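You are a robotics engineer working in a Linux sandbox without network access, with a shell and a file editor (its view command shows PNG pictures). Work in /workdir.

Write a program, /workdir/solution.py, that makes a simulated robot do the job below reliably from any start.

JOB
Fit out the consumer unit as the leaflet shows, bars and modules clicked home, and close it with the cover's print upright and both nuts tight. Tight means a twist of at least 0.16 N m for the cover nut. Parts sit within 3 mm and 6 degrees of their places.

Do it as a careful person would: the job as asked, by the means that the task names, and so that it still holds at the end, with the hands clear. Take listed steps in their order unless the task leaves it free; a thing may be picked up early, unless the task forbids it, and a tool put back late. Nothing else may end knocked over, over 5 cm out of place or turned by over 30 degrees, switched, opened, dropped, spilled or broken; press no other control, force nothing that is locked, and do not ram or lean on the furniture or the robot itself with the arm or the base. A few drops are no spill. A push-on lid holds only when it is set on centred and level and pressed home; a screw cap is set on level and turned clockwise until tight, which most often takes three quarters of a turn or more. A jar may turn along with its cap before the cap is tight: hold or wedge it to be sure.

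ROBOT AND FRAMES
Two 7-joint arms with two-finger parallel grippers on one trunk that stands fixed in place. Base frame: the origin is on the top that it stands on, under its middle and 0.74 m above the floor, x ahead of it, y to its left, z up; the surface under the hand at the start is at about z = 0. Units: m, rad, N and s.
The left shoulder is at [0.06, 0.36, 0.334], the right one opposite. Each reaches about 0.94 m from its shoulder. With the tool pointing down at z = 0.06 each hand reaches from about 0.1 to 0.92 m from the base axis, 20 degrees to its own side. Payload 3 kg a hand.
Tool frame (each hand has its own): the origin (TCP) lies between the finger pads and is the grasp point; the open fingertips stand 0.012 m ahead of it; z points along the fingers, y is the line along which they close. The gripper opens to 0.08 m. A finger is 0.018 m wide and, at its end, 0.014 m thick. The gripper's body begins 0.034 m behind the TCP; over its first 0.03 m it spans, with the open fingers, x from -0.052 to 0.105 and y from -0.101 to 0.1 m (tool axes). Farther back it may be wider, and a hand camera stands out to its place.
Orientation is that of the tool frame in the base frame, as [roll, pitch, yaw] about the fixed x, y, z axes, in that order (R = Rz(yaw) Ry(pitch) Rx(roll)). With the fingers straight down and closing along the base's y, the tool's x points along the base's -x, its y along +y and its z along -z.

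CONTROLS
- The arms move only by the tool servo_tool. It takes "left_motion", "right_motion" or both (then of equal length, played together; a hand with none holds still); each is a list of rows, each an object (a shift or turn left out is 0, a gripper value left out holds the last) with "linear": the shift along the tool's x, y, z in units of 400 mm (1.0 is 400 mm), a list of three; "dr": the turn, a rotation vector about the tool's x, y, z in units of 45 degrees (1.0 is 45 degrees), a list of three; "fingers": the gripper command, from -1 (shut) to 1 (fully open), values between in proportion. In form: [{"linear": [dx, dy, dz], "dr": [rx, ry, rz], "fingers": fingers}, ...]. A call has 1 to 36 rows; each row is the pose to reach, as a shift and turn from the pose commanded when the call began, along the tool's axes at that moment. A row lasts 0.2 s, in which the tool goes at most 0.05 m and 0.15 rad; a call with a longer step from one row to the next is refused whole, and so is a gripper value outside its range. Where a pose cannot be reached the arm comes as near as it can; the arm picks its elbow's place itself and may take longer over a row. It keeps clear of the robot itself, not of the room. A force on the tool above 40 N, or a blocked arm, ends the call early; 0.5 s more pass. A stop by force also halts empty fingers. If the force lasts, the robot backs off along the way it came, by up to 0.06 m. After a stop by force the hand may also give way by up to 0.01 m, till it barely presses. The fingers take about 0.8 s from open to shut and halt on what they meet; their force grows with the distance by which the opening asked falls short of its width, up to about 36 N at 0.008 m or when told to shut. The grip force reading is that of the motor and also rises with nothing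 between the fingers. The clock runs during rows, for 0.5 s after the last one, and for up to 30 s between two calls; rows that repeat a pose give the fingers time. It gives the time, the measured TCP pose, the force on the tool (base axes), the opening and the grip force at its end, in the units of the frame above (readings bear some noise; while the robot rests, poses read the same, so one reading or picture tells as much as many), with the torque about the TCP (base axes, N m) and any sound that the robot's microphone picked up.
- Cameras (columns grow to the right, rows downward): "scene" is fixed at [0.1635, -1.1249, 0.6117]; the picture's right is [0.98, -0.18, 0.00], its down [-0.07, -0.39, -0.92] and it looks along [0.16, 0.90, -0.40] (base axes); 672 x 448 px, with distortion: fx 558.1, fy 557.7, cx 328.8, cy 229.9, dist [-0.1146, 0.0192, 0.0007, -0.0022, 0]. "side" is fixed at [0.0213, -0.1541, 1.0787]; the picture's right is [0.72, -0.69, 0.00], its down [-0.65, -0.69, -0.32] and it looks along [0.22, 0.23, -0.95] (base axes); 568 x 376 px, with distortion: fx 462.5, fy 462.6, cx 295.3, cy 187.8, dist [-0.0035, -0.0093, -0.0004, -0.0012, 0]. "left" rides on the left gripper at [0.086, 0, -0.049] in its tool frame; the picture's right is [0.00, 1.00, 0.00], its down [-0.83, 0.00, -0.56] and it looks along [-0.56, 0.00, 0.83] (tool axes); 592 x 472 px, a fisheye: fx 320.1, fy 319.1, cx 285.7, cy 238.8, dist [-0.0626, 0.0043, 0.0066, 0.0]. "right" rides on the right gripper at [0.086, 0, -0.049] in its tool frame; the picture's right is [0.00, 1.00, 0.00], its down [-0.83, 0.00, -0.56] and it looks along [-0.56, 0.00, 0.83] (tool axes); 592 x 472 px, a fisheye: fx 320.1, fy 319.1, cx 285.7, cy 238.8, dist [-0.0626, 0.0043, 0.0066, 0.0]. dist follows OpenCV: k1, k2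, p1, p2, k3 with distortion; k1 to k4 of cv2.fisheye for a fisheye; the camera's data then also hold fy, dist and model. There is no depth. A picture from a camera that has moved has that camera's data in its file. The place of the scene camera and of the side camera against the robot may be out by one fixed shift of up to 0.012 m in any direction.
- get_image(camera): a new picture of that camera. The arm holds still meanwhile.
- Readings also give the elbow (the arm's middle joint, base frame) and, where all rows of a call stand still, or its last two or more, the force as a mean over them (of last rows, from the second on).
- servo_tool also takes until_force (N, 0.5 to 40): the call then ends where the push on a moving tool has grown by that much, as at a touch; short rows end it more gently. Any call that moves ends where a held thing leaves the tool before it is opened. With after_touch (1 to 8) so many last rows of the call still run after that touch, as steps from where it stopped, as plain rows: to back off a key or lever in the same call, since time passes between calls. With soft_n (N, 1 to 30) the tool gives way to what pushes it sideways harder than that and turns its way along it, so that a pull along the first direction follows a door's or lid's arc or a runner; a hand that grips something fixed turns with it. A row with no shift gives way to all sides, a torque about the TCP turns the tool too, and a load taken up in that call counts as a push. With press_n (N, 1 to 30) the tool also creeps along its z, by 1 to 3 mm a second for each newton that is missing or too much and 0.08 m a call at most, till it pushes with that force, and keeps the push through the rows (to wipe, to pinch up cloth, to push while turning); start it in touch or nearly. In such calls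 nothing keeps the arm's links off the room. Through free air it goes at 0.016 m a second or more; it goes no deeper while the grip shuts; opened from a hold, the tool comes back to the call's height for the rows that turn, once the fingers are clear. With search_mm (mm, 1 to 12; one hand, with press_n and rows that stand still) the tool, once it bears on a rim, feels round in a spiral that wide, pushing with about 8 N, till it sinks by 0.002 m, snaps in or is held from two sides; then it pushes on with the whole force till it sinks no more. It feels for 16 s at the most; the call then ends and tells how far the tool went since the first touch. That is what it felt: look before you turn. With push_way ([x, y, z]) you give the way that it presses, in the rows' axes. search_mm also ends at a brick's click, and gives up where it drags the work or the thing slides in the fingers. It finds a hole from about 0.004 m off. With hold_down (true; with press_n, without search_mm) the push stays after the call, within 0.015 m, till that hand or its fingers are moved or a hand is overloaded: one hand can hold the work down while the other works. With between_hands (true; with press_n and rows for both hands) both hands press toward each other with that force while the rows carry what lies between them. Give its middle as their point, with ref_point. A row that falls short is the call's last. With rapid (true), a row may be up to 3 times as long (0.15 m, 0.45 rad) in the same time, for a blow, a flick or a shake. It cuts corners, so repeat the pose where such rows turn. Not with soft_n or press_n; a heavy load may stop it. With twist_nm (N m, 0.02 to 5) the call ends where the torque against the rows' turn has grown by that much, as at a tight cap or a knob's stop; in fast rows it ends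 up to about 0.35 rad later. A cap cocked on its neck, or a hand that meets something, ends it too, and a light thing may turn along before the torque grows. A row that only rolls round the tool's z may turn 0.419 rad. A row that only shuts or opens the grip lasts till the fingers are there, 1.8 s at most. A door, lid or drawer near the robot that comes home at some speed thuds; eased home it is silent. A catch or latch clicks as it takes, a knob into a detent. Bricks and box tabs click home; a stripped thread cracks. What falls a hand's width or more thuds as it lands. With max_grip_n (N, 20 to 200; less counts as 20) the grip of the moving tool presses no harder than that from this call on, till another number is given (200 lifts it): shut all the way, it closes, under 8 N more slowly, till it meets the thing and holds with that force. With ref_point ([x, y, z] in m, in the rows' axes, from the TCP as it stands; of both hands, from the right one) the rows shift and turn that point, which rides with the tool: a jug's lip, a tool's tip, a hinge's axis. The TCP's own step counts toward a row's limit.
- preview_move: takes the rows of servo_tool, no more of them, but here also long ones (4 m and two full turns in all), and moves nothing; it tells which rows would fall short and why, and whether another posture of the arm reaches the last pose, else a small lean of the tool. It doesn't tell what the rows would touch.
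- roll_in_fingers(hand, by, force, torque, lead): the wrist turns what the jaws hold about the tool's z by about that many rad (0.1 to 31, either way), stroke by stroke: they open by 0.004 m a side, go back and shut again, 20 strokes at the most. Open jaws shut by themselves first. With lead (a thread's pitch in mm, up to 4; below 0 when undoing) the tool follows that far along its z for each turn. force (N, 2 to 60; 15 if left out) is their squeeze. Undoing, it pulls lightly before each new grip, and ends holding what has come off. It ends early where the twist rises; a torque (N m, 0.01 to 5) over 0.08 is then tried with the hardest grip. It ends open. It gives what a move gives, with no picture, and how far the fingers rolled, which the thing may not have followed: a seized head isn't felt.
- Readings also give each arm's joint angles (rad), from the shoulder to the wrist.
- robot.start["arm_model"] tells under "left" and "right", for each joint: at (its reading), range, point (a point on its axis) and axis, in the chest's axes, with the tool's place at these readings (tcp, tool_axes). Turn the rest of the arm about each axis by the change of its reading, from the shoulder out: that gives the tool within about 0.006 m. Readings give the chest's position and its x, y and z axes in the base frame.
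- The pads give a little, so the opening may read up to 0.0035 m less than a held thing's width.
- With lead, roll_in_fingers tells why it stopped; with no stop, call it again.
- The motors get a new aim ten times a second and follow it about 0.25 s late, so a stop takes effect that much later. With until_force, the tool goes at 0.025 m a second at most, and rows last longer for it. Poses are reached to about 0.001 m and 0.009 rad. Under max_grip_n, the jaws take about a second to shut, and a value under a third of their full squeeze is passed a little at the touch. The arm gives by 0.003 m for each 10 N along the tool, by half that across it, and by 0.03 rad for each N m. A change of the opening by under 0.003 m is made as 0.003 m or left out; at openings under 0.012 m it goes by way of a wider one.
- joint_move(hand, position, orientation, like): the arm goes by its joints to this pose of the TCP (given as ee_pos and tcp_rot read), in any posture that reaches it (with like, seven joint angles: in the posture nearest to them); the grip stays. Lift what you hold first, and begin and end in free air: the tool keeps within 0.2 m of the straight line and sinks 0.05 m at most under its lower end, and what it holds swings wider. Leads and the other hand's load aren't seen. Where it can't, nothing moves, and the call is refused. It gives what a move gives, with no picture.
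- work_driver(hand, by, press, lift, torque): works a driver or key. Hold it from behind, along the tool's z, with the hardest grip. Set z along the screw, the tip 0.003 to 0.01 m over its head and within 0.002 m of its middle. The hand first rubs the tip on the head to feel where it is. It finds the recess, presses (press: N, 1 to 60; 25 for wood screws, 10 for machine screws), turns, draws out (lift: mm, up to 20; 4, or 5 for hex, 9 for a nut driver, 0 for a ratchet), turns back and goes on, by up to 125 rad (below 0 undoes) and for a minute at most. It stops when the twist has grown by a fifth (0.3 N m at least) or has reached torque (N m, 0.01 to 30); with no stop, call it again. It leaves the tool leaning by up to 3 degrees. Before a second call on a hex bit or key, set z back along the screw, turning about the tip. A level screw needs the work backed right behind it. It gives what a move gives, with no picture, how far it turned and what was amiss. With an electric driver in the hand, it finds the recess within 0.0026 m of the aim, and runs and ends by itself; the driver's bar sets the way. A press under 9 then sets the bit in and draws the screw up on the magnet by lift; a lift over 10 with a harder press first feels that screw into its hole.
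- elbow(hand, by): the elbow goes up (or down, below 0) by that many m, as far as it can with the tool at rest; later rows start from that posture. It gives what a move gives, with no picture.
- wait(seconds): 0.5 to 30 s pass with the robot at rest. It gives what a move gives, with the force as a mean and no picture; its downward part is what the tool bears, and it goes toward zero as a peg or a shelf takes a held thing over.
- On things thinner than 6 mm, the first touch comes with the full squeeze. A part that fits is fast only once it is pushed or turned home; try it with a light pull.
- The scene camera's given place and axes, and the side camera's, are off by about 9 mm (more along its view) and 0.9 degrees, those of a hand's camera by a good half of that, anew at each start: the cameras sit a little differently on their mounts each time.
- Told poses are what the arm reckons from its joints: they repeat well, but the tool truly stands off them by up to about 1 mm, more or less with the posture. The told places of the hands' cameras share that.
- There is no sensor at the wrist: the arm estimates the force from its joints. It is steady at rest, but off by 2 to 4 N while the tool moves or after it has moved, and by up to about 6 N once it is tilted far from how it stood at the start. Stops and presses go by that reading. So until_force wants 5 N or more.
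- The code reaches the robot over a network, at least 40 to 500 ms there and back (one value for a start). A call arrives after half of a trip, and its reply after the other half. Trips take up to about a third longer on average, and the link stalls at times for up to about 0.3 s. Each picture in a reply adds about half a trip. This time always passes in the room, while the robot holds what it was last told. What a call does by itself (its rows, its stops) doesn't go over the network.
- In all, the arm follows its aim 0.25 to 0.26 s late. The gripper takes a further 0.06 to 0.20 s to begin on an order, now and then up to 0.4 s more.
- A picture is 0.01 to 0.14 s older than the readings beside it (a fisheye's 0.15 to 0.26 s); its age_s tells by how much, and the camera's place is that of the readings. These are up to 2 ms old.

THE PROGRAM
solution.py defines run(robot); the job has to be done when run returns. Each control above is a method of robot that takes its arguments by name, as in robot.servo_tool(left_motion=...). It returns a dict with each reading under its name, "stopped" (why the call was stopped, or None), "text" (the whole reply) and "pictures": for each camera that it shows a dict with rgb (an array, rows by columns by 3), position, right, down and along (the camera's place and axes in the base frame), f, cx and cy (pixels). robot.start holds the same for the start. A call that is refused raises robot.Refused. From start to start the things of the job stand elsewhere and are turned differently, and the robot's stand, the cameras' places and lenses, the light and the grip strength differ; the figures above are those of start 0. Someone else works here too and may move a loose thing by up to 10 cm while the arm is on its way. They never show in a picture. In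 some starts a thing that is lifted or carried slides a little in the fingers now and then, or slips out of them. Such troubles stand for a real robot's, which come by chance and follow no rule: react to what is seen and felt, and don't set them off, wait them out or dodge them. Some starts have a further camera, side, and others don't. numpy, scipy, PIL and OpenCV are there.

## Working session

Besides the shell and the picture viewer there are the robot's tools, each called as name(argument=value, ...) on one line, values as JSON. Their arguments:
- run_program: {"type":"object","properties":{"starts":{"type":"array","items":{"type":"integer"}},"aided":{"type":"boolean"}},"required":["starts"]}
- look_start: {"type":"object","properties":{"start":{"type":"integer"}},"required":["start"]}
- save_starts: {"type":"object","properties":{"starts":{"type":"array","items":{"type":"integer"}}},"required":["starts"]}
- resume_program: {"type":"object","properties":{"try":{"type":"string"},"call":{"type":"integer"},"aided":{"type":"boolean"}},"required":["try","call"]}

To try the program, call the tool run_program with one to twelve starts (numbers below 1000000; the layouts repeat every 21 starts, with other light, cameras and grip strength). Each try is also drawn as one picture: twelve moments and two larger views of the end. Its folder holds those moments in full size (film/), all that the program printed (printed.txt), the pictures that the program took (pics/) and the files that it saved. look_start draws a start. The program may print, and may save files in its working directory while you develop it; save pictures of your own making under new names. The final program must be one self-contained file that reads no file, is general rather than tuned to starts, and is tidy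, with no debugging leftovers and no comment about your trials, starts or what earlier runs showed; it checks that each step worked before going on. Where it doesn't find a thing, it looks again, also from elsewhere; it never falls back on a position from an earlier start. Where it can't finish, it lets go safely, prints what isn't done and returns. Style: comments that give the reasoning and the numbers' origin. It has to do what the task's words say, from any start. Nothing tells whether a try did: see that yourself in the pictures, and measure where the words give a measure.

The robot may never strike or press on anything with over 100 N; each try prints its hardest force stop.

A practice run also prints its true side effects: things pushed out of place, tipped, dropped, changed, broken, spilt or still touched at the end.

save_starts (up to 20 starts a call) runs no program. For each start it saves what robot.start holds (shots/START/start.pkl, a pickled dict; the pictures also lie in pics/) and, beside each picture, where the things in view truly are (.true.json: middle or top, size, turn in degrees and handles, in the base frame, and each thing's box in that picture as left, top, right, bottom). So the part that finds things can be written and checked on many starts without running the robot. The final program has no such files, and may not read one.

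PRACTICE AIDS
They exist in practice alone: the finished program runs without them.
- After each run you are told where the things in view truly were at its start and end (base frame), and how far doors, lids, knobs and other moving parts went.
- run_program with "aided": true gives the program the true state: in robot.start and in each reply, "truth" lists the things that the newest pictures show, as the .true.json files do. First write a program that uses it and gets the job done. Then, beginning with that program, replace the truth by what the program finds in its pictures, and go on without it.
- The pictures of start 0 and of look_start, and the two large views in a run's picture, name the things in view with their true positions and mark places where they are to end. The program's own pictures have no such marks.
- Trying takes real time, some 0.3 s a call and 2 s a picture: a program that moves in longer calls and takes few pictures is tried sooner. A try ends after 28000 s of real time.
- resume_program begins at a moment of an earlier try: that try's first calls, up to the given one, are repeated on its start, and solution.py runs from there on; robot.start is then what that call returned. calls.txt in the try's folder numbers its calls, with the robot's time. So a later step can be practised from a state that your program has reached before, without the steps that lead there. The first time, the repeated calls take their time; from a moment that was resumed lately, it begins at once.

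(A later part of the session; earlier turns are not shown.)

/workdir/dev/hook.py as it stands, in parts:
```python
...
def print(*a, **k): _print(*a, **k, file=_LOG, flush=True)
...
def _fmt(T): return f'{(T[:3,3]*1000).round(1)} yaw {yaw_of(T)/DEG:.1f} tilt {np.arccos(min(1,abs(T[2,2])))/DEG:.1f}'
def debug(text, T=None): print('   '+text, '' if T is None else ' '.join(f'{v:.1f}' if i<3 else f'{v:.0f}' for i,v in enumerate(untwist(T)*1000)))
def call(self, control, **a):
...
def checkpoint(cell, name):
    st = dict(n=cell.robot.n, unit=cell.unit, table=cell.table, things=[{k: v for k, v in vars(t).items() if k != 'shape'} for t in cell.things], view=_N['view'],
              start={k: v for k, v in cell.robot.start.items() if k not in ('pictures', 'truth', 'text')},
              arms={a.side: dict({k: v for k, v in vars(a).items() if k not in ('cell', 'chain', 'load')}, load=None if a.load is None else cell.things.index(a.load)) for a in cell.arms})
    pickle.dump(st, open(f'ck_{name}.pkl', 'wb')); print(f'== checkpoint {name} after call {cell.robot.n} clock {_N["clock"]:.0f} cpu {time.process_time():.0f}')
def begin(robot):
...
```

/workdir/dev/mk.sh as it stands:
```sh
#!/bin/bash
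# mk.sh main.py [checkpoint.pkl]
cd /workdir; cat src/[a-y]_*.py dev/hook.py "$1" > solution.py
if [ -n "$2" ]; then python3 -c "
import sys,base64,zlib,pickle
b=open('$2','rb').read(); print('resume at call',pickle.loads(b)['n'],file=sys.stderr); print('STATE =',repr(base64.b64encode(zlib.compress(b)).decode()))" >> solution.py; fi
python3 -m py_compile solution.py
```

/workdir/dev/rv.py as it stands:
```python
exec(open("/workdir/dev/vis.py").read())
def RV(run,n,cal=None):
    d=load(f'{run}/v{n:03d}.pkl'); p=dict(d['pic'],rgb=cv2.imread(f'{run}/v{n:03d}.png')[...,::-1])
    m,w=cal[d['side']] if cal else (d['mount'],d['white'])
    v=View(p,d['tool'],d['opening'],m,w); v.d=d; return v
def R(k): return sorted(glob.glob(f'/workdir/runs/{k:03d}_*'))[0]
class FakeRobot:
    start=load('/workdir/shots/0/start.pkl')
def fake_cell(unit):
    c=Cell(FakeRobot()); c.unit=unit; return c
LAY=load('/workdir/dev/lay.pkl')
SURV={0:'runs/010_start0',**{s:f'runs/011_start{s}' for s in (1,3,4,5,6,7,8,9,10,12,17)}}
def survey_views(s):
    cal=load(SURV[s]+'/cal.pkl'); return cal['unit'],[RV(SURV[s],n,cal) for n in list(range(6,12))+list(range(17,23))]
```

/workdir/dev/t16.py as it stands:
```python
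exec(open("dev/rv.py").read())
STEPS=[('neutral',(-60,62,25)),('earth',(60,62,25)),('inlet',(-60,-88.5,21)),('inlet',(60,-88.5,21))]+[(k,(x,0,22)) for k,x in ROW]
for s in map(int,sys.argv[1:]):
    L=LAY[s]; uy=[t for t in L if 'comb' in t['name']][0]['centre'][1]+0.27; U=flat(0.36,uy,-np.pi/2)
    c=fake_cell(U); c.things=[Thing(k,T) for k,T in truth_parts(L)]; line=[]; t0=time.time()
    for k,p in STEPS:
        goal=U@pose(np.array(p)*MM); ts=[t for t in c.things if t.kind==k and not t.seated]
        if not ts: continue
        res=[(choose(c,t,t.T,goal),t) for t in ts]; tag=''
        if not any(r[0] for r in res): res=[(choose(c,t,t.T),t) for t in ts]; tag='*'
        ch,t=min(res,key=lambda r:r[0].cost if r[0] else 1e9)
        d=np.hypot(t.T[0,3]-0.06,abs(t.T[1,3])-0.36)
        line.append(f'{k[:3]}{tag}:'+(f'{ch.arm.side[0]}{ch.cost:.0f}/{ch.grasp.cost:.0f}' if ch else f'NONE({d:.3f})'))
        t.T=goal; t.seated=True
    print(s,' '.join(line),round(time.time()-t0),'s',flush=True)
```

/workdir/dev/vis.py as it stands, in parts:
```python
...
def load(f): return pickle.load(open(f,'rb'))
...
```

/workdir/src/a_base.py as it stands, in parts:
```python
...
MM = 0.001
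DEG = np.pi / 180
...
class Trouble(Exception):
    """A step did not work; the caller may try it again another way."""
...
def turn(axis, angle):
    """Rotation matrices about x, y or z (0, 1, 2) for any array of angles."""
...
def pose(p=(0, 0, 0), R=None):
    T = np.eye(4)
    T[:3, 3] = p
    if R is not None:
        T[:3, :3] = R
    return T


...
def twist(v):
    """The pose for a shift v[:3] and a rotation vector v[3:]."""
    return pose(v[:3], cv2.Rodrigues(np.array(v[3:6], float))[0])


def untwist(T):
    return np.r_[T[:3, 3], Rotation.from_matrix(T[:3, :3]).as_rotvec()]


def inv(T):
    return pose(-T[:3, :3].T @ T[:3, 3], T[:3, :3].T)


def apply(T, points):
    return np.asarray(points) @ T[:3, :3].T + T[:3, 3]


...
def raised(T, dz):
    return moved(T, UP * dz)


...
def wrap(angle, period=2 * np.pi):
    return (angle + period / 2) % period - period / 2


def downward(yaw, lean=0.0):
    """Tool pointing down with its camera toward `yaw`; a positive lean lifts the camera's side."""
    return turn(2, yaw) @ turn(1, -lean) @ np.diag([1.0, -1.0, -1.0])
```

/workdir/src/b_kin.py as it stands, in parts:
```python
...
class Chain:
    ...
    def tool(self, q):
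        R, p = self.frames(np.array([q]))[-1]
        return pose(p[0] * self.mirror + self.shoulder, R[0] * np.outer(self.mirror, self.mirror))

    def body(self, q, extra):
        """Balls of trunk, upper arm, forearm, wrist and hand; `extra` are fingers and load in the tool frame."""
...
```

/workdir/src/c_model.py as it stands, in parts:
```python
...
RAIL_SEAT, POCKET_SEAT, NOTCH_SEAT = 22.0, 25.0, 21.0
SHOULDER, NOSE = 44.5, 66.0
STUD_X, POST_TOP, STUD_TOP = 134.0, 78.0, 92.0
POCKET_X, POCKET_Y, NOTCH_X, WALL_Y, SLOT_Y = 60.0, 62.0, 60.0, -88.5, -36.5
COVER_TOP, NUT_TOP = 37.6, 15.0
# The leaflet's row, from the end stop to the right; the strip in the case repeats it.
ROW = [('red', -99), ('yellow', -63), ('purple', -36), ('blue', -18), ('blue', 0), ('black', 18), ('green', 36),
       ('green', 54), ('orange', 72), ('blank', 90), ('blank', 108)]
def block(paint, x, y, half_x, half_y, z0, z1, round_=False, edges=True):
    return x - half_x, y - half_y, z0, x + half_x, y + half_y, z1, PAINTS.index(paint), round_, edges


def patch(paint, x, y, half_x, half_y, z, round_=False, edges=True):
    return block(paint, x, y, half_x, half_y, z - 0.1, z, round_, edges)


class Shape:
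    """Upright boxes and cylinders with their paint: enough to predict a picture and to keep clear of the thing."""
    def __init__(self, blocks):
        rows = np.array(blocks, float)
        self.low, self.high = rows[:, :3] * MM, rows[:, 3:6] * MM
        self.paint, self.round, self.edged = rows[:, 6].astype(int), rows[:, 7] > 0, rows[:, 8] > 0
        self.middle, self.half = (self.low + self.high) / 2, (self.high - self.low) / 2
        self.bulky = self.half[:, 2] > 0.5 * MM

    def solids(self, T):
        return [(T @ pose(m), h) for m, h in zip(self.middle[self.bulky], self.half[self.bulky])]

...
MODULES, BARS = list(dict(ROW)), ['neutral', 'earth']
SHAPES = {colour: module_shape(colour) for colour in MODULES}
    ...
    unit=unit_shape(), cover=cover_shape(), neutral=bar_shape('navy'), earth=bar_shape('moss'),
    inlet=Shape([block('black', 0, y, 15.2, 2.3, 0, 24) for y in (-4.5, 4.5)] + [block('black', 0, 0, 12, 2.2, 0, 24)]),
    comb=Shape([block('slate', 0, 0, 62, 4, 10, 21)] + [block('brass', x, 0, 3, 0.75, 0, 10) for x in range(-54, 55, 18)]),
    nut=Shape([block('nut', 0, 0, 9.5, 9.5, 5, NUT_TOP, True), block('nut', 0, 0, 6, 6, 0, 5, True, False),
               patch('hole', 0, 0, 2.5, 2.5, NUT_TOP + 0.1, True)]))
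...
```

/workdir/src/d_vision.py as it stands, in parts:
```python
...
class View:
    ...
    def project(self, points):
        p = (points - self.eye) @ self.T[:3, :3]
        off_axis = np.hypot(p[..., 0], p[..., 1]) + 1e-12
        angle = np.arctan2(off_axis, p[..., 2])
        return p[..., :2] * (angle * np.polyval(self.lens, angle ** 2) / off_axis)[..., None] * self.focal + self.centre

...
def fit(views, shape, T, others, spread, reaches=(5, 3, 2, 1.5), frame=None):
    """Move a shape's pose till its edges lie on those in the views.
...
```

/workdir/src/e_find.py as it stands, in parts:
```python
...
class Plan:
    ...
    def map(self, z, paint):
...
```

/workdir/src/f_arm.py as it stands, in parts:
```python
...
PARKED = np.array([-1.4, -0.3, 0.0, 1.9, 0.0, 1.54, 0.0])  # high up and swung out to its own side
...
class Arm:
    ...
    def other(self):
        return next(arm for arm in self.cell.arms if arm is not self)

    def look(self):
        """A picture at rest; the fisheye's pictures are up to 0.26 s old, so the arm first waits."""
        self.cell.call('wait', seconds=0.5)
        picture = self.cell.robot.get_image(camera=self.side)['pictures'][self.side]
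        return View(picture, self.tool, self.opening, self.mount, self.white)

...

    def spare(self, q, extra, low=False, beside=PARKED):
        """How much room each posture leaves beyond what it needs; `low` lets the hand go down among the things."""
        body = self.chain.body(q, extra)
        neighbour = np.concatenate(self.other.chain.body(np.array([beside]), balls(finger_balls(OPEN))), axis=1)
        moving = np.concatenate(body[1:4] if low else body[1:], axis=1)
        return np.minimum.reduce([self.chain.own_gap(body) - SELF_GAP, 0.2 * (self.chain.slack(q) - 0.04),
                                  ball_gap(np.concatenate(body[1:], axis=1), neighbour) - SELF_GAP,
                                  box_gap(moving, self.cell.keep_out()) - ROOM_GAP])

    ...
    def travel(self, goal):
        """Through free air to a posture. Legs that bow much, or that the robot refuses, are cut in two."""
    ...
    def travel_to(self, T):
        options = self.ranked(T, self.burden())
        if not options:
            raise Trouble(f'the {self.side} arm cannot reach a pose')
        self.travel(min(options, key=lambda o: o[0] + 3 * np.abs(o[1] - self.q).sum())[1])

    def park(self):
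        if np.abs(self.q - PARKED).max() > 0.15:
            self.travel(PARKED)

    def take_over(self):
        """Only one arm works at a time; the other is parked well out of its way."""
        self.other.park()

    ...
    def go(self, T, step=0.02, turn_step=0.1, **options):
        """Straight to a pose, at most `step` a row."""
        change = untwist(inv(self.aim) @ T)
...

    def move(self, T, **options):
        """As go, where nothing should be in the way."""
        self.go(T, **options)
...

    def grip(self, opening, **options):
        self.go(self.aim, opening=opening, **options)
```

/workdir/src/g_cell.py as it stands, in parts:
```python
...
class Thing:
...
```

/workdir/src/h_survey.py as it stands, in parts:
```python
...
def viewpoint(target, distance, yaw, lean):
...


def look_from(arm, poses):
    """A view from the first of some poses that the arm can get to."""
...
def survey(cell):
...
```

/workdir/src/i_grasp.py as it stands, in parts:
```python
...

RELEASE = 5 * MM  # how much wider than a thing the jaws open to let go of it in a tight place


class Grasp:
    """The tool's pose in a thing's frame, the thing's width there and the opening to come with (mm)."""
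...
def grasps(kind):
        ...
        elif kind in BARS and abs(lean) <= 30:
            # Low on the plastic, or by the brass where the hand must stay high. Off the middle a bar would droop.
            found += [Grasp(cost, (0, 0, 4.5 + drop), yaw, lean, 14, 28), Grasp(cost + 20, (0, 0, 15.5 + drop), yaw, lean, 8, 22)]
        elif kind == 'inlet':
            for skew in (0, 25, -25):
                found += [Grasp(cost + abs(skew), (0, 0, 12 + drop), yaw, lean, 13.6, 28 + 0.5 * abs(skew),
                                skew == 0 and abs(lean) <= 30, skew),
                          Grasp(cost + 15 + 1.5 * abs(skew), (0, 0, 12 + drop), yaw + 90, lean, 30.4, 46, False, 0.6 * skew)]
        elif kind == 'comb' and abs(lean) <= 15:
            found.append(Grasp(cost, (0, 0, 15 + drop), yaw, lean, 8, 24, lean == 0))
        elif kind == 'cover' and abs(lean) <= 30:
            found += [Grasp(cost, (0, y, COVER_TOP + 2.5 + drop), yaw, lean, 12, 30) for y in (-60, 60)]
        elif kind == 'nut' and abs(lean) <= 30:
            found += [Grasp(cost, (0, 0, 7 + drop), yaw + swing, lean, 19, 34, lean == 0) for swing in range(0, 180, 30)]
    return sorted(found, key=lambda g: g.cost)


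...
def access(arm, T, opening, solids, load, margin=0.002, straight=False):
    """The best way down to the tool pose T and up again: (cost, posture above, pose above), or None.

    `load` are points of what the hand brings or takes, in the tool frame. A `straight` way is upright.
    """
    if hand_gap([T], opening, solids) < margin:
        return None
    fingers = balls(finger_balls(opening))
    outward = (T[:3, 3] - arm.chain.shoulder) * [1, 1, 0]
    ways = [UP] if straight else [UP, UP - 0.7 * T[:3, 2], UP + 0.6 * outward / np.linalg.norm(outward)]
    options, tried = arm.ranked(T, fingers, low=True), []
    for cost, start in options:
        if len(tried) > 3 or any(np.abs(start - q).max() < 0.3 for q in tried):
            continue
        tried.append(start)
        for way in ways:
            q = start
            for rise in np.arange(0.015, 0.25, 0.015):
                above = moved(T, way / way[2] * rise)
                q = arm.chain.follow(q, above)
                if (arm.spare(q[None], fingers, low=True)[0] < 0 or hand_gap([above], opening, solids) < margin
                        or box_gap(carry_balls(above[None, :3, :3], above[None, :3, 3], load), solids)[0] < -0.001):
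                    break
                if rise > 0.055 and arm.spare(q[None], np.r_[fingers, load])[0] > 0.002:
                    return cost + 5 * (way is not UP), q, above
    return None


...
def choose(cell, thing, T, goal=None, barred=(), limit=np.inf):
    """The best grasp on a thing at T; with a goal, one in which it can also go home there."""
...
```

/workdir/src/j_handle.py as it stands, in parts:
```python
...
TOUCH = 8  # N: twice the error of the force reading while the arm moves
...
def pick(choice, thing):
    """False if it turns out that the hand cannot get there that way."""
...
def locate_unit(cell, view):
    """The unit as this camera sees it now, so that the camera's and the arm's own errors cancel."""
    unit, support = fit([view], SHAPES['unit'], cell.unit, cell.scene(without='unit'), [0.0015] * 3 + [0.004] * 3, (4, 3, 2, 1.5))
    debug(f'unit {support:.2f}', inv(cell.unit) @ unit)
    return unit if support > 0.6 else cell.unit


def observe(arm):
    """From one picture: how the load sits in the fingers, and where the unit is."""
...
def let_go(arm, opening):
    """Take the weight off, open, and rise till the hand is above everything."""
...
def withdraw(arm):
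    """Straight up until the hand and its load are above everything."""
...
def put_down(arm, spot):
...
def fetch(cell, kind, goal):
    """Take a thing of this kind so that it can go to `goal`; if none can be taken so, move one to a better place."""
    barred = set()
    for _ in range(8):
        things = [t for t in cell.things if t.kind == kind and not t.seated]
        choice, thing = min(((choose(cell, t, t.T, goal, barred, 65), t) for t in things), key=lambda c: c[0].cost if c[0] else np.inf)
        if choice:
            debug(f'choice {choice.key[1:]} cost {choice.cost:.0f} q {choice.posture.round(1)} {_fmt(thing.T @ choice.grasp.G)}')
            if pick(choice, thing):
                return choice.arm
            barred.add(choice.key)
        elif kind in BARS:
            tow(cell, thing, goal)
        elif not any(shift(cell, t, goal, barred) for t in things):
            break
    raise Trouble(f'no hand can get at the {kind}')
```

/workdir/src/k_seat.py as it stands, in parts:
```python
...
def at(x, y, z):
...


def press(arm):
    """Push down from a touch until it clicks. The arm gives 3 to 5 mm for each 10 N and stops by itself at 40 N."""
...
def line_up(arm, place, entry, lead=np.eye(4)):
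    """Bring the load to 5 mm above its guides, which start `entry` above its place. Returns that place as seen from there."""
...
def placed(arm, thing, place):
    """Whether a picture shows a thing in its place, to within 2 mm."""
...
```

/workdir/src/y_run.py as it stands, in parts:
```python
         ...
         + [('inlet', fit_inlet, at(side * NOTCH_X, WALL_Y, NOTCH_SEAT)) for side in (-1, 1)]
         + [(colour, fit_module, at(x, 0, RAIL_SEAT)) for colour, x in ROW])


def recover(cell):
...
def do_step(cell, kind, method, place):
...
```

```bash
cd /workdir; python3 - <<'E'
def sub(f,a,b):
    s=open(f).read(); assert s.count(a)==1,(f,a,s.count(a)); open(f,'w').write(s.replace(a,b))
sub('src/c_model.py',"15.2, 2.3, 0, 24) for y in (-4.5, 4.5)] + [block('black', 0, 0, 12, 2.2, 0, 24)]","15.2, 2.3, 0.9, 24) for y in (-4.5, 4.5)] + [block('black', 0, 0, 12, 2.2, 0.9, 24)]")
sub('src/i_grasp.py',"""        if len(tried) > 3 or any(np.abs(start - q).max() < 0.3 for q in tried):
""","""        # From a much twisted posture the servo swings the elbow back, and the tool strays meanwhile.
        twisted = abs(start[2]) + abs(wrap(start[4], np.pi)) > 1.6
        if twisted or len(tried) > 3 or any(np.abs(start - q).max() < 0.3 for q in tried):
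""")
sub('src/f_arm.py',"low=False, beside=PARKED):","low=False, beside=None):")
sub('src/f_arm.py',"""        body = self.chain.body(q, extra)
""","""        body = self.chain.body(q, extra)
        if beside is None:
            beside = PARKED if self.other.load is None else self.other.q
""")
sub('src/j_handle.py',"""        choice, thing = min(""","""        if not things:
            raise Trouble(f'no loose {kind} is to be seen')
        choice, thing = min(""")
E
cat > dev/m3.py <<'E'
def run(robot):
    global VERBOSE
    cell = begin(robot)
    survey(cell); checkpoint(cell, 'survey')
    VERBOSE = True
    try:
        if cell.unit[1, 3] > 0.02:
            for i, step in list(enumerate(STEPS)):
                print('STEP', i, step[0])
                do_step(cell, *step)
                checkpoint(cell, i)
            return
        a = cell.right; a.take_over()
        nut = [t for t in cell.things if t.kind == 'nut'][0]; comb = [t for t in cell.things if t.kind == 'comb'][0]
        for t, views in ((nut, ((0.13, 180, 25), (0.15, 180, -20), (0.15, 90, -25))), (comb, ((0.15, 180, 25), (0.17, 180, -15), (0.17, -90, -15)))):
            for dist, yaw, lean in views:
                try: look_from(a, (viewpoint(t.T[:3, 3], dist + d, yaw * DEG, lean * DEG) for d in (0, 0.02, 0.04, 0.06, 0.08, 0.1))); print(t.kind, _fmt(a.tool))
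                except Trouble as e: print(e)
        for t in (nut, comb):
            ch = min((c for c in [choose(cell, t, t.T)] if c), key=lambda c: c.cost); print(ch.key[1:], ch.cost)
            pick(ch, t); a = ch.arm; a.look(); print('width', a.opening)
            for yaw in (-90, 0) if t is comb else (-90,):
                P = np.array([0.36, -0.12, 0.3]); a.travel_to(pose(P, downward(yaw * DEG))); b = a.other
                for dist, yaw2, lean in ((0.14, 90, -45), (0.14, 120, -55)):
                    try: look_from(b, (viewpoint(P - [0, 0, 0.015], dist + d, yaw2 * DEG, lean * DEG) for d in (0, 0.02, 0.04, 0.06, 0.08, 0.1, 0.14))); print(t.kind, _fmt(b.tool), _fmt(a.tool))
                    except Trouble as e: print(e)
                b.park()
            if t is nut: put_down(a, t.T)
    except Trouble as t:
        _print('gave up', t)
E
dev/mk.sh dev/m3.py; python3 dev/t16.py 0 2 4 5 2>&1 | cut -c1-260
```

```text
0 neu*:NONE(0.142) ear:l56/0 inl:r20/0 inl:r21/0 red:r12/0 yel:r12/0 pur:l19/0 blu:l14/0 blu*:l42/18 bla:l16/0 gre:l14/0 gre*:r48/36 ora:r12/0 bla:r13/0 9 s
2 neu:l50/0 ear*:NONE(0.159) inl:r11/0 inl:r12/0 red:r14/0 yel:r12/0 pur*:l32/9 blu:l16/0 blu*:r74/67 bla:l25/0 gre*:l25/9 gre*:r40/27 ora:r13/0 bla:r15/0 9 s
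4 neu:r17/0 ear*:NONE(0.127) inl:r10/0 inl*:l30/15 red:r17/0 yel:r13/0 pur*:r79/72 blu*:l40/9 blu*:r57/27 bla*:l41/9 gre:l17/0 gre:r37/9 ora:r14/0 bla:r42/9 11 s
5 neu:r22/0 ear:r44/20 inl:r25/9 inl*:l32/15 red:r19/0 yel:l18/0 pur*:r47/27 blu:l24/0 blu*:r42/27 bla*:l35/9 gre*:r36/27 gre*:r48/36 ora:l19/0 bla:r18/0 11 s
```

run_program(starts=[1,4], aided=true)

```text
start 1: the program ran to its end; ended at 936 s after 663 calls; force stops 0; side effects: none; picture: runs/023_start1/film.png
truly, at the start (base frame, m): cable inlet middle [0.179, 0.039, 0.012], turned -79.0 degrees; cable inlet middle [0.204, -0.055, 0.012], turned -119.0 degrees; comb busbar middle [0.485, -0.22, 0.015], turned -90.0 degrees; consumer unit cover middle [0.379, 0.387, 0.028], turned -88.0 degrees; neutral bar middle [0.17, 0.242, 0.011], turned -56.0 degrees; earth bar middle [0.221, 0.338, 0.011], turned -115.0 degrees; red main switch middle [0.393, -0.284, 0.037], turned -80.0 degrees; yellow trip switch middle [0.396, -0.162, 0.037], turned -87.0 degrees; purple marked breaker middle [0.22, -0.301, 0.037], turned -81.0 degrees; blue marked breaker middle [0.184, -0.128, 0.037], turned -83.0 degrees; blue marked breaker middle [0.239, -0.354, 0.037], turned -84.0 degrees; black marked breaker middle [0.183, -0.242, 0.037], turned -92.0 degrees; green marked breaker middle [0.364, -0.444, 0.037], turned -91.0 degrees; green marked breaker middle [0.297, -0.143, 0.037], turned -117.0 degrees; stair timer module middle [0.385, -0.207, 0.035], turned -93.0 degrees; blank module middle [0.368, -0.344, 0.033], turned -98.0 degrees
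truly, at the end (base frame, m): cable inlet middle [0.272, -0.01, 0.033], turned -90.0 degrees; cable inlet middle [0.272, 0.11, 0.033], turned 89.0 degrees; comb busbar middle [0.485, -0.22, 0.015], turned -90.0 degrees; consumer unit cover middle [0.379, 0.387, 0.028], turned -88.0 degrees; neutral bar middle [0.422, 0.11, 0.036], turned -90.0 degrees; earth bar middle [0.422, -0.01, 0.036], turned -90.0 degrees; red main switch middle [0.36, 0.149, 0.059], turned -90.0 degrees; yellow trip switch middle [0.36, 0.113, 0.059], turned -90.0 degrees; purple marked breaker middle [0.36, 0.086, 0.059], turned -90.0 degrees; blue marked breaker middle [0.36, 0.068, 0.059], turned -90.0 degrees; blue marked breaker middle [0.36, 0.05, 0.059], turned -90.0 degrees; black marked breaker middle [0.36, 0.032, 0.059], turned -90.0 degrees; green marked breaker middle [0.36, -0.004, 0.059], turned -90.0 degrees; green marked breaker middle [0.36, 0.014, 0.059], turned -90.0 degrees; stair timer module middle [0.36, -0.022, 0.057], turned -90.0 degrees; blank module middle [0.36, -0.04, 0.055], turned -90.0 degrees

start 4: the program crashed; ended at 213 s after 122 calls; force stops 0; side effects: none; picture: runs/023_start4/film.png
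truly, at the start (base frame, m): cable inlet middle [0.219, 0.011, 0.012], turned -123.0 degrees; cable inlet middle [0.239, -0.164, 0.012], turned -92.0 degrees; comb busbar middle [0.485, -0.32, 0.015], turned -90.0 degrees; consumer unit cover middle [0.38, 0.313, 0.028], turned -93.0 degrees; neutral bar middle [0.241, 0.201, 0.011], turned -75.0 degrees; earth bar middle [0.169, 0.295, 0.011], turned -124.0 degrees; red main switch middle [0.39, -0.381, 0.037], turned -86.0 degrees; yellow trip switch middle [0.386, -0.259, 0.037], turned -87.0 degrees; purple marked breaker middle [0.247, -0.392, 0.037], turned -82.0 degrees; blue marked breaker middle [0.18, -0.239, 0.037], turned -75.0 degrees; blue marked breaker middle [0.229, -0.444, 0.037], turned -99.0 degrees; black marked breaker middle [0.289, -0.347, 0.037], turned -82.0 degrees; green marked breaker middle [0.27, -0.534, 0.037], turned -65.0 degrees; green marked breaker middle [0.284, -0.242, 0.037], turned -110.0 degrees; stair timer module middle [0.401, -0.322, 0.035], turned -87.0 degrees; blank module middle [0.329, -0.448, 0.033], turned -77.0 degrees
truly, at the end (base frame, m): cable inlet middle [0.219, 0.011, 0.012], turned -123.0 degrees; cable inlet middle [0.239, -0.164, 0.012], turned -92.0 degrees; comb busbar middle [0.485, -0.32, 0.015], turned -90.0 degrees; consumer unit cover middle [0.38, 0.313, 0.028], turned -93.0 degrees; neutral bar middle [0.241, 0.201, 0.011], turned -75.0 degrees; earth bar middle [0.169, 0.295, 0.011], turned -124.0 degrees; red main switch middle [0.39, -0.381, 0.037], turned -86.0 degrees; yellow trip switch middle [0.386, -0.259, 0.037], turned -87.0 degrees; purple marked breaker middle [0.247, -0.392, 0.037], turned -82.0 degrees; blue marked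 breaker middle [0.18, -0.239, 0.037], turned -75.0 degrees; blue marked breaker middle [0.229, -0.444, 0.037], turned -99.0 degrees; black marked breaker middle [0.289, -0.347, 0.037], turned -82.0 degrees; green marked breaker middle [0.27, -0.534, 0.037], turned -65.0 degrees; green marked breaker middle [0.284, -0.242, 0.037], turned -110.0 degrees; stair timer module middle [0.401, -0.322, 0.035], turned -87.0 degrees; blank module middle [0.329, -0.448, 0.033], turned -77.0 degrees
Traceback (most recent call last):
  File "solution.py", line 1646, in run
    ch = min((c for c in [choose(cell, t, t.T)] if c), key=lambda c: c.cost); print(ch.key[1:], ch.cost)
ValueError: min() iterable argument is empty
```

```bash
cd /workdir; cut -c1-200 runs/023_start4/log.txt; grep -c . runs/023_start1/log.txt; grep -v "^ \|^STEP\|^==" runs/023_start1/log.txt; grep "!!\|shift\|== checkpoint 14" runs/023_start1/log.txt | cut -c1-150; cat dev/sheet.py; ls runs/023_start4/*.png | tail -12
```

```text
== checkpoint survey after call 75 clock 114 cpu 80
   v23nut [ 566.9 -311.7  126.8] yaw 180.0 tilt 25.1
   v24nut [ 470.2 -310.1  106.6] yaw -180.0 tilt 20.0
the right arm cannot get to a place to look from
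   v25comb [ 511.9 -320.2  112.1] yaw -179.9 tilt 25.2
   v26comb [ 436.8 -320.2  104.3] yaw -180.0 tilt 15.1
   v27comb [ 484.8 -368.3  104.6] yaw -90.1 tilt 15.0
('right', 8) 10.344617807978267
   v28   sight nut 0.55 0.0 1.4 0.0 -0 -0 -52
   v29width 0.0188
   v30nut [359.8 -18.9 349. ] yaw 90.2 tilt 45.2 [ 360.  -119.4  300.1] yaw -90.1 tilt 0.1
   v31nut [314.5 -40.7 330.1] yaw 119.6 tilt 55.1 [ 360.  -119.4  300.1] yaw -90.1 tilt 0.1
283
   shift inlet ('left', 7) cost 28 [178.3  38.9  24. ] yaw 13.6 tilt 0.0 [200.  50.   0.] yaw 89.9 tilt 0.0 
   shift purple ('right', 78) cost 71 [ 219.2 -300.4   58. ] yaw -170.8 tilt 45.0 [ 325. -275.    0.] yaw -90.1 tilt 0.0 
   shift blue ('right', 78) cost 72 [ 238.8 -353.6   58. ] yaw -173.9 tilt 45.0 [ 325. -275.    0.] yaw -90.1 tilt 0.0 
   shift black ('left', 5) cost 23 [ 182.6 -243.    61.4] yaw 88.0 tilt 15.0 [ 325. -275.    0.] yaw -90.1 tilt 0.0 
   shift blank ('left', 9) cost 42 [ 309.9 -405.2   62.3] yaw 85.7 tilt 30.0 [ 375. -400.    0.] yaw -90.1 tilt 0.0 
== checkpoint 14 after call 663 clock 936 cpu 147
import cv2, numpy as np, sys, glob
def sheet(files, out, cols=3, scale=1.0, labels=None):
    ims=[]
    for i,f in enumerate(files):
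        im=cv2.imread(f) if isinstance(f,str) else f.copy()
        if im is None: im=np.zeros((100,100,3),np.uint8)
        if scale!=1: im=cv2.resize(im,None,fx=scale,fy=scale,interpolation=cv2.INTER_CUBIC if scale>1 else cv2.INTER_AREA)
        lab=labels[i] if labels else (f if isinstance(f,str) else '')
        cv2.putText(im,str(lab)[-40:],(3,14),0,0.45,(0,0,255),1)
        ims.append(im)
    h=max(i.shape[0] for i in ims); w=max(i.shape[1] for i in ims)
    rows=(len(ims)+cols-1)//cols
    S=np.zeros((rows*h,cols*w,3),np.uint8)
    for k,im in enumerate(ims):
        r,c=divmod(k,cols); S[r*h:r*h+im.shape[0],c*w:c*w+im.shape[1]]=im
    cv2.imwrite(out,S)
if __name__=='__main__':
    sheet(sys.argv[4:],sys.argv[1],int(sys.argv[2]),float(sys.argv[3]))
runs/023_start4/v020.png
runs/023_start4/v021.png
runs/023_start4/v022.png
runs/023_start4/v023.png
runs/023_start4/v024.png
runs/023_start4/v025.png
runs/023_start4/v026.png
runs/023_start4/v027.png
runs/023_start4/v028.png
runs/023_start4/v029.png
runs/023_start4/v030.png
runs/023_start4/v031.png
```

```bash
cd /workdir; cat > dev/t36.py <<'E'
exec(open('dev/rv.py').read())
run='runs/023_start4'; ims=[]
def crop(v,P,h,w=None,px=400):
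    w=w or h; c=v.project(np.array([P]))[0].astype(int); im=cv2.getRectSubPix(v.rgb[...,::-1].astype(np.uint8),(2*w,2*h),tuple(map(float,c)))
    return cv2.resize(im,None,fx=px/2/h,fy=px/2/h,interpolation=cv2.INTER_CUBIC)
nut=[T for k,T,s in RV(run,23).d['things'] if k=='nut'][0]; print(nut[:3,3],[ (t['name'],t['centre'],t['size']) for t in RV(run,23).d['truth'] if 'nut' in t['name']])
a=[crop(RV(run,n),nut[:3,3]+[0,0,0.008],40) for n in (23,24)]
v=RV(run,29); a.append(crop(v,v.tool[:3,3]-[0,0,0.012],50))
a+=[crop(RV(run,n),[0.36,-0.1194,0.288],40) for n in (30,)]
comb=[T for k,T,s in RV(run,23).d['things'] if k=='comb'][0]
b=[crop(RV(run,n),comb[:3,3]+[0,0,0.008],80,160) for n in (25,26)]
cv2.imwrite('view/a.png',np.vstack([np.hstack(a),np.hstack(b)]))
E
python3 dev/t36.py
```

```text
[ 0.5428 -0.3102 -0.    ] []
```

View /workdir/view/a.png

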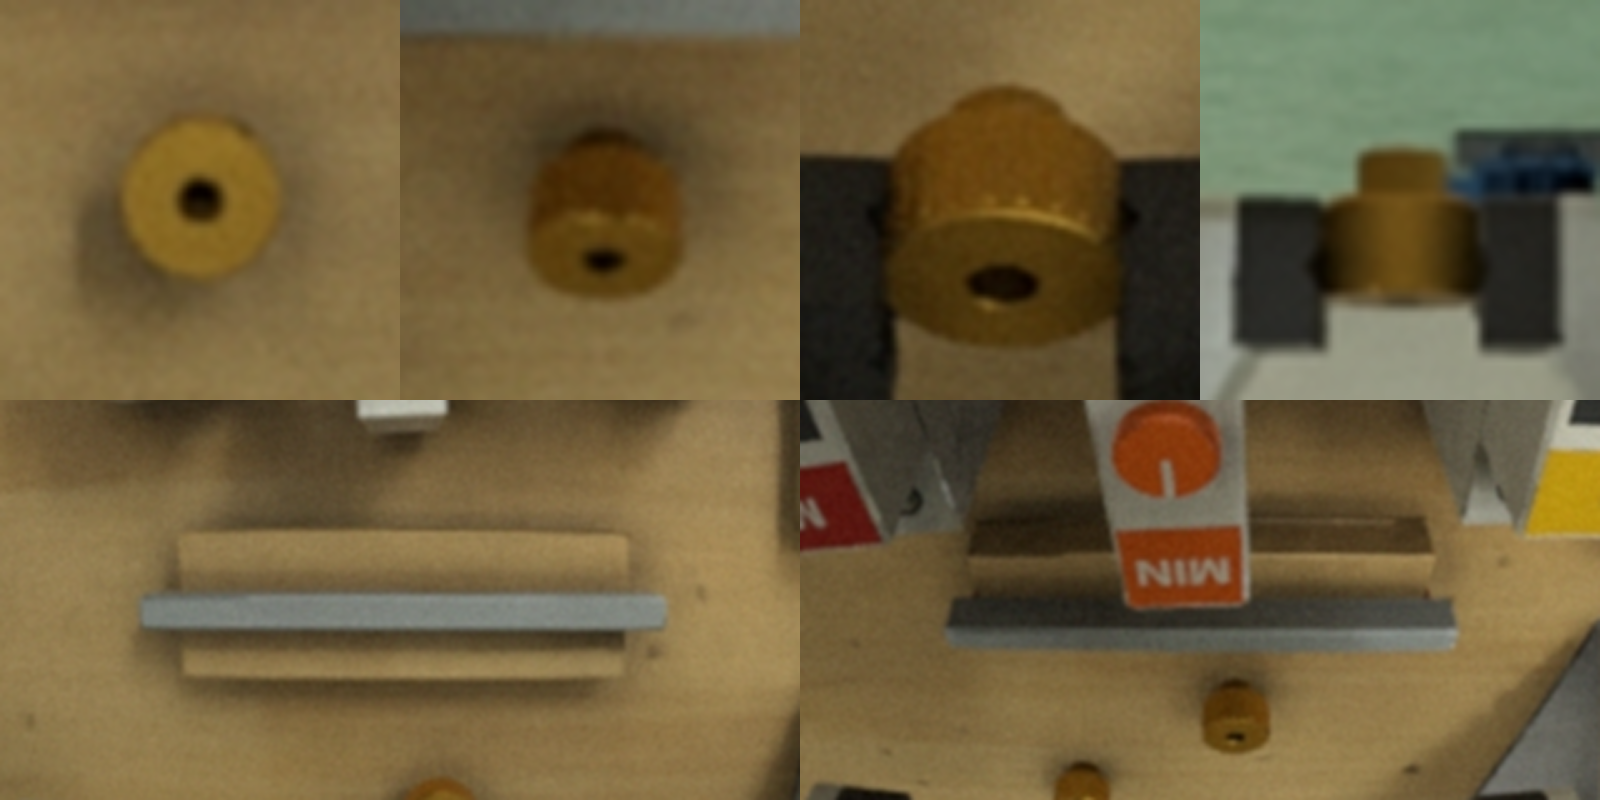

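```bash
cd /workdir; cat > dev/t37.py <<'E'
exec(open('dev/rv.py').read())
run='runs/023_start4'
V={n:RV(run,n) for n in range(23,32)}
T0=[T for k,T,s in V[23].d['things'] if k=='nut'][0]
def shp(R,r,h,H): return Shape([block('nut',0,0,R,R,h,H,True),block('nut',0,0,r,r,0,h,True),patch('hole',0,0,2.5,2.5,H+0.1,True)])
ims=[]
for p in ((10,5.5,6,18),):
    sh=shp(*p)
    T,s=fit([V[23],V[24],V[28]],sh,T0,[],(0.003,0.003,0.0003,0.001,0.001,0.001),(5,3,2)); print(T[:3,3],s)
    H=V[29].d['load'][1]
    for n,TT in ((23,T),(24,T),(28,T),(29,V[29].tool@H),(30,None),(31,None)):
        v=V[n]
        if TT is None:
            TT=pose([0.36,-0.1194,0.3001],downward(-90*DEG))@H; TT,s=fit([v],sh,TT,[],(0.003,0.003,0.003,0.001,0.001,0.001),(5,3,2))
        c=v.project(TT[None,:3,3]+[0,0,0.009])[0].astype(int); h=45 if n==29 else 32; S=520/2/h; lo=c-h
        im=cv2.resize(v.rgb[lo[1]:lo[1]+2*h,lo[0]:lo[0]+2*h,::-1].clip(0,200).astype(np.float32)*1.27,(520,520),interpolation=cv2.INTER_CUBIC).clip(0,255).astype(np.uint8)
        a=np.linspace(0,6.28,40); R,r,hh,HH=p
        pts=np.vstack([np.c_[q*np.cos(a),q*np.sin(a),z+0*a] for q,z in ((R,hh),(R,HH),(r,0),(2.5,HH))])*MM
        for q in v.project(apply(TT,pts)): cv2.circle(im,tuple((((q-lo+0.5)*S-0.5)*16).astype(int)),18,(0,255,0),-1,cv2.LINE_AA,4)
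        ims.append(im)
cv2.imwrite('view/a.png',np.vstack([np.hstack(ims[:3]),np.hstack(ims[3:])]))
E
python3 dev/t37.py
```

```text
[ 0.5414 -0.3101  0.    ] 0.6744588560917798
```

View /workdir/view/a.png

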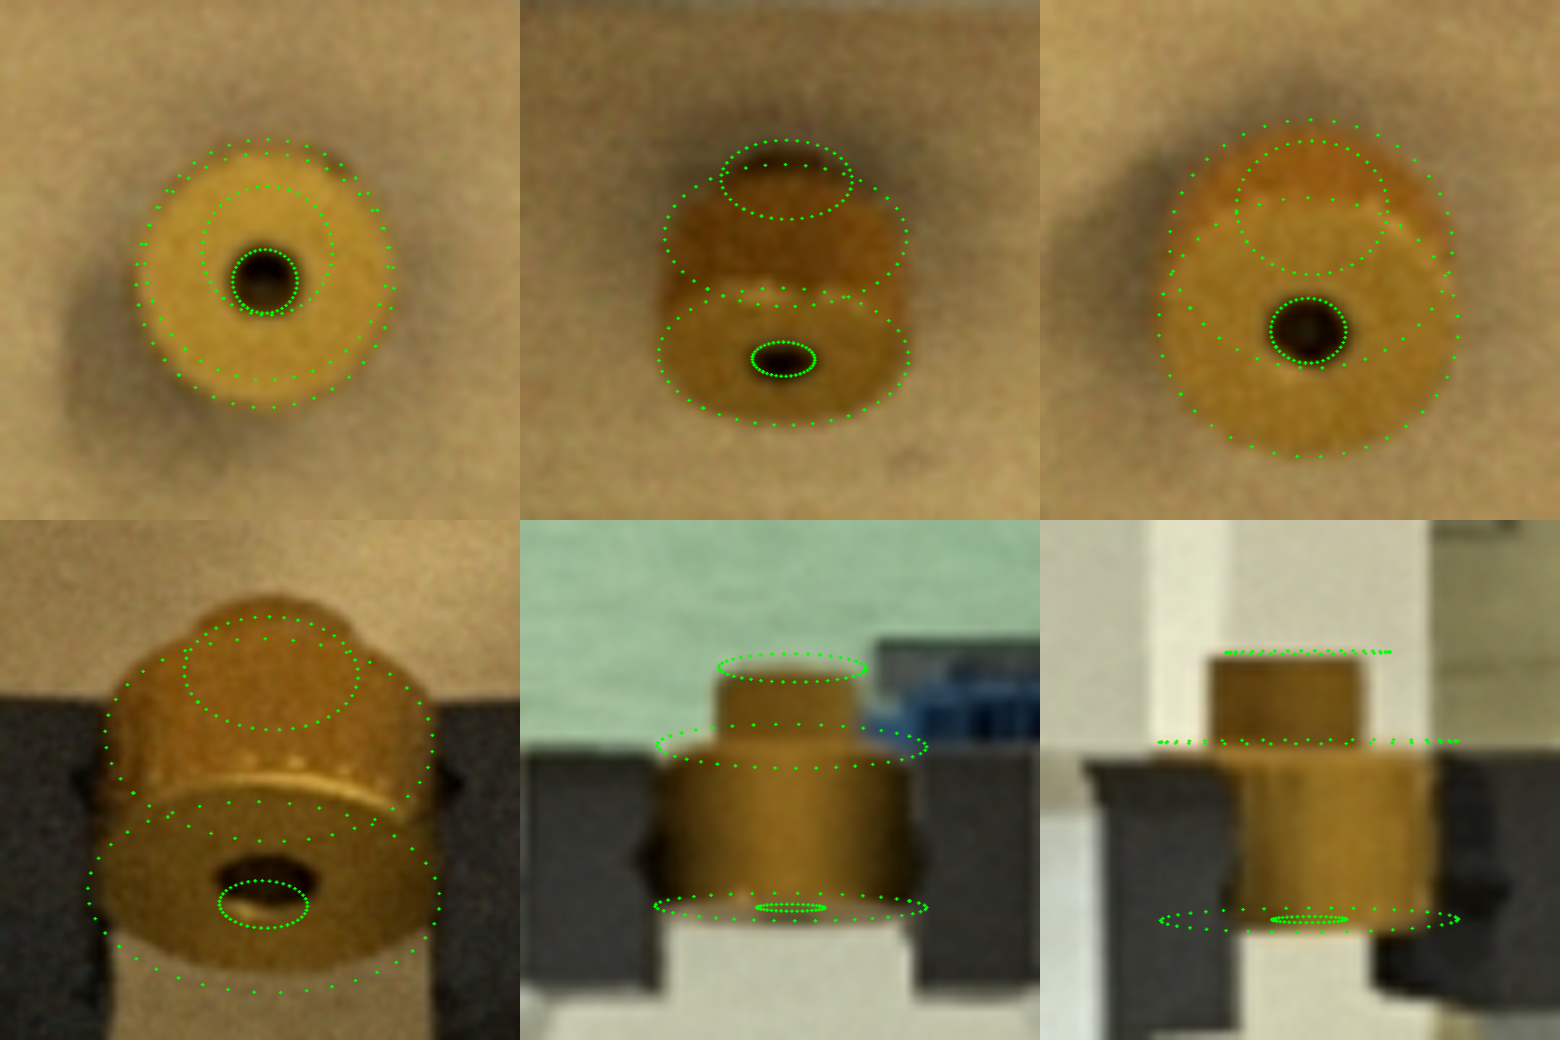

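```bash
cd /workdir; cat > dev/ed.py <<'E'
def sub(f,a,b):
    f='/workdir/'+f; s=open(f).read(); assert s.count(a)==1,(f,a,s.count(a)); open(f,'w').write(s.replace(a,b))
def between(f,a,b,new):
    f='/workdir/'+f; s=open(f).read(); assert s.count(a)==1,(f,a,s.count(a)); i=s.index(a); j=s.index(b,i+1) if b else len(s); open(f,'w').write(s[:i]+new+s[j:])
E
python3 - <<'E'
exec(open('dev/ed.py').read())
sub('src/c_model.py',"COVER_TOP, NUT_TOP = 37.6, 15.0","WALL_TOP, COVER_TOP, NUT_TOP, TOOTH = 45.0, 37.6, 18.0, 10.0")
between('src/c_model.py',"    nut=Shape(","TABLE =","""    holder=Shape([block('wood', 0, y, 57, 8, -5, TOOTH, edges=False) for y in (-10, 10)]),
    nut=Shape([block('nut', 0, 0, 10, 10, 6, NUT_TOP, True), block('nut', 0, 0, 5.3, 5.3, 0, 6, True),
               patch('hole', 0, 0, 2.8, 2.8, NUT_TOP + 0.1, True)]))
""")
sub('src/c_model.py',"        rows = np.array(blocks, float)\n","        self.rows = rows = np.array(blocks, float)\n")
sub('src/c_model.py',"    def solids(self, T):\n        return [(T @ pose(m)","""    def shifted(self, by):
        return self.rows + np.r_[by / MM, by / MM, 0, 0, 0]

    def solids(self, T):
        return [(T @ pose(m)""")
between('src/i_grasp.py',"        elif kind == 'comb'","        elif kind == 'cover'","""        elif kind == 'comb' and lean == 0:
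            # Near one end and by the top 7 mm, so that the far end dips when the hand is upright.
            found += [Grasp(0, (end * 38, 0, 26), yaw, end * DIP * (1 if yaw else -1), 8, 24) for end in (-1, 1)]
""")
sub('src/i_grasp.py',"(0, 0, 7 + drop), yaw + swing, lean, 19, 34","(0, 0, 8 + drop), yaw + swing, lean, 19.5, 34")
sub('src/i_grasp.py',"in a tight place\n","in a tight place\nDIP = 9  # degrees by which the comb goes in aslant\n")
between('src/j_handle.py',"    unit, support = fit([view], SHAPES['unit']","    debug(f'unit","""    fixed = [t for t in cell.things if t.seated and t.kind in MODULES + BARS]
    shape = Shape(np.concatenate([SHAPES['unit'].rows] + [t.shape.shifted((inv(cell.unit) @ t.T)[:3, 3]) for t in fixed]))
    others = [(t.shape, t.T) for t in cell.things if t not in fixed]
    unit, support = fit([view], shape, cell.unit, others, [0.0015] * 3 + [0.004] * 3, (4, 3, 2, 1.5))
""")
sub('src/f_arm.py',"    def grip(self","""    def settle(self, T):
        \"\"\"The arm stops up to 1 mm and 0.009 rad off its aim; aiming past the pose by as much makes up for that.\"\"\"
        self.move(T, step=0.005)
        for _ in range(3):
            miss = inv(self.tool) @ T
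            if np.abs(untwist(miss) / ([0.0002] * 3 + [0.002] * 3)).max() > 1:
                self.go(self.aim @ twist(0.8 * untwist(miss)))
        debug('settled', inv(T) @ self.tool)

    def grip(self""")
E
cat > src/l_close.py <<'E'


# ---------------------------------------------------------------- comb, cover and nuts

COMB_SEAT = at(0, SLOT_Y, RAIL_SEAT + SHOULDER - TOOTH)


def fit_comb(arm, hover):
    cell, comb = arm.cell, arm.load
    goal = line_up(arm, hover, 0.003)
    end = np.sign(inv(arm.held)[0, 3])
    far = at(-54 * end, 0, 0)
    T = goal @ at(0.5 * end, 0, 0) @ far @ pose(R=turn(1, -end * DIP * DEG)) @ inv(far) @ inv(arm.held)
    tips = apply(inv(goal) @ T, [(-0.009, 0, 0.012), (0.009, 0, 0.012)])[:, 2].min() + hover[2, 3]
    T = raised(T, (RAIL_SEAT + NOSE + 1) * MM - tips)
    arm.settle(raised(T, 0.009))
    observe(arm)
    arm.go(raised(arm.aim, -0.009), step=0.0015, until_force=TOUCH - 2)
    debug('down', inv(T) @ arm.tool)
    observe(arm)
    arm.grip(0.013)
    arm.load = None
    arm.look()
    withdraw(arm)
    print(placed(arm, comb, COMB_SEAT))
    comb.seated = True
    arm.grip(0.06)
    ways = [(access(arm, P, 0.06, cell.solids(without=comb), np.zeros((1, 4)), 0, True), P)
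            for P in (cell.unit @ COMB_SEAT @ pose((0, 0.003, 0.033), downward(yaw * DEG)) for yaw in (90, -90))]
    way, P = min((w for w in ways if w[0]), key=lambda w: w[0][0])
    arm.travel(way[1])
    P = locate_unit(cell, arm.look()) @ inv(cell.unit) @ P
    arm.move(raised(P, 0.025), step=0.015)
    arm.go(raised(P, -0.002), step=0.002, until_force=TOUCH - 2)
    debug('touch', inv(P) @ arm.tool)
    print(press(arm))
    debug('pressed', inv(P) @ arm.tool)
    arm.go(arm.tool)
    withdraw(arm)
    print(placed(arm, comb, COMB_SEAT))


def fit_cover(arm, place):
    cell, cover = arm.cell, arm.load
    goal = line_up(arm, place, 0.016)
    for _ in range(2):
        arm.settle(raised(goal @ inv(arm.held), 0.016))
        goal = observe(arm) @ place
    T = goal @ inv(arm.held)
    arm.settle(raised(T, 0.015))
    arm.go(raised(arm.aim, -0.017), step=0.0015, until_force=TOUCH - 2)
    debug('down', inv(goal) @ arm.tool @ arm.held)
    observe(arm)
    let_go(arm, 0.024)
    print(placed(arm, cover, place))
    cover.seated = True


def fit_nut(arm, place):
    cell, nut = arm.cell, arm.load
    goal = line_up(arm, place, 0.014)
    T = goal @ inv(arm.held)
    arm.settle(raised(T, 0.012))
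    arm.go(raised(arm.aim, -0.01), step=0.001, until_force=TOUCH - 2)
    debug('down', inv(goal) @ arm.tool @ arm.held)
    arm.look()
    for i in range(3):
        r = cell.call('roll_in_fingers', hand=arm.side, by=6.28, lead=0.8, torque=0.2)
        arm.aim = arm.tool
        print(r['text'].split('clock')[0][:600]); debug('rolled', inv(T) @ arm.tool)
        arm.look()
    arm.load, nut.seated, nut.T = None, True, cell.unit @ place
    withdraw(arm)
E
python3 - <<'E'
exec(open('dev/ed.py').read())
sub('src/y_run.py',"for colour, x in ROW])","""for colour, x in ROW]
         + [('comb', fit_comb, raised(COMB_SEAT, 0.021)), ('cover', fit_cover, at(0, 0, WALL_TOP))]
         + [('nut', fit_nut, at(side * STUD_X, 0, WALL_TOP + COVER_TOP)) for side in (1, -1)])""")
E
cat > dev/m3.py <<'E'
def run(robot):
    global VERBOSE
    cell = begin(robot); VERBOSE = 2
    comb = [t for t in cell.things if t.kind == 'comb'][0]
    h = Thing('holder', comb.T); h.seated = True; cell.things.append(h)
    try:
        for i, (kind, method, place) in list(enumerate(STEPS))[15:18]:
            print('STEP', i, kind)
            a = fetch(cell, kind, cell.unit @ place)
            if kind == 'comb':
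                P = np.array([0.36, -0.05 if a.side == 'right' else 0.05, 0.3]); a.travel_to(pose(P, downward(0))); b = a.other; s = 1 if a.side == 'right' else -1
                for dist, yaw2, lean in ((0.17, 90, -50), (0.17, 130, -50)):
                    try: look_from(b, (viewpoint((a.tool @ a.held)[:3, 3], dist + d, s * yaw2 * DEG, lean * DEG) for d in (0, 0.02, 0.04, 0.06, 0.08, 0.1, 0.14))); print(_fmt(b.tool), _fmt(a.tool @ a.held))
                    except Trouble as e: print(e)
                b.park()
            method(a, place)
            checkpoint(cell, i)
    except Trouble as t:
        _print('gave up', t)
E
cat > dev/t38.py <<'E'
exec(open('dev/rv.py').read())
st=load(sys.argv[1]); c=fake_cell(st['unit']); c.table=st['table']
for d in st['things']:
    t=Thing(d['kind'],d['T']); vars(t).update(d); c.things.append(t)
for kind,m,place in STEPS[15:]:
    goal=c.unit@place; ts=[t for t in c.things if t.kind==kind and not t.seated]
    res=[(choose(c,t,t.T,goal),t) for t in ts]
    for ch,t in res: print(kind,t.T[:3,3].round(3),ch and (ch.key[1:],round(ch.cost),ch.posture.round(1)), bool(choose(c,t,t.T)))
    t.T=goal if kind!='comb' else c.unit@COMB_SEAT; t.seated=True
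E
python3 dev/t38.py runs/023_start1/ck_14.pkl
```

```text
comb [ 0.484 -0.22   0.005] (('right', 3), 20, array([-0.4,  0.1,  0.6,  2.6,  0.2,  0.4,  1.6])) True
cover [0.379 0.387 0.   ] (('left', 3), 14, array([-0.1, -0.1,  0. ,  2.8,  0. ,  0.5, -1.6])) True
nut [ 0.586 -0.307  0.   ] (('right', 7), 12, array([ 0.1,  0.3, -0. ,  2.3, -0. ,  0.5,  0.2])) True
nut [ 0.477 -0.327  0.   ] (('right', 3), 9, array([ 0.1,  0.1,  0. ,  2.7,  0. ,  0.4, -0. ])) True
nut [ 0.586 -0.307  0.   ] (('right', 7), 11, array([ 0.1,  0.3, -0. ,  2.3, -0. ,  0.5,  0.2])) True
```

```bash
cd /workdir; dev/mk.sh dev/m3.py runs/023_start1/ck_14.pkl; tail -1 runs/023_start1/calls.txt
```

```text
663 936.3 s servo_toolresume at call 663
```

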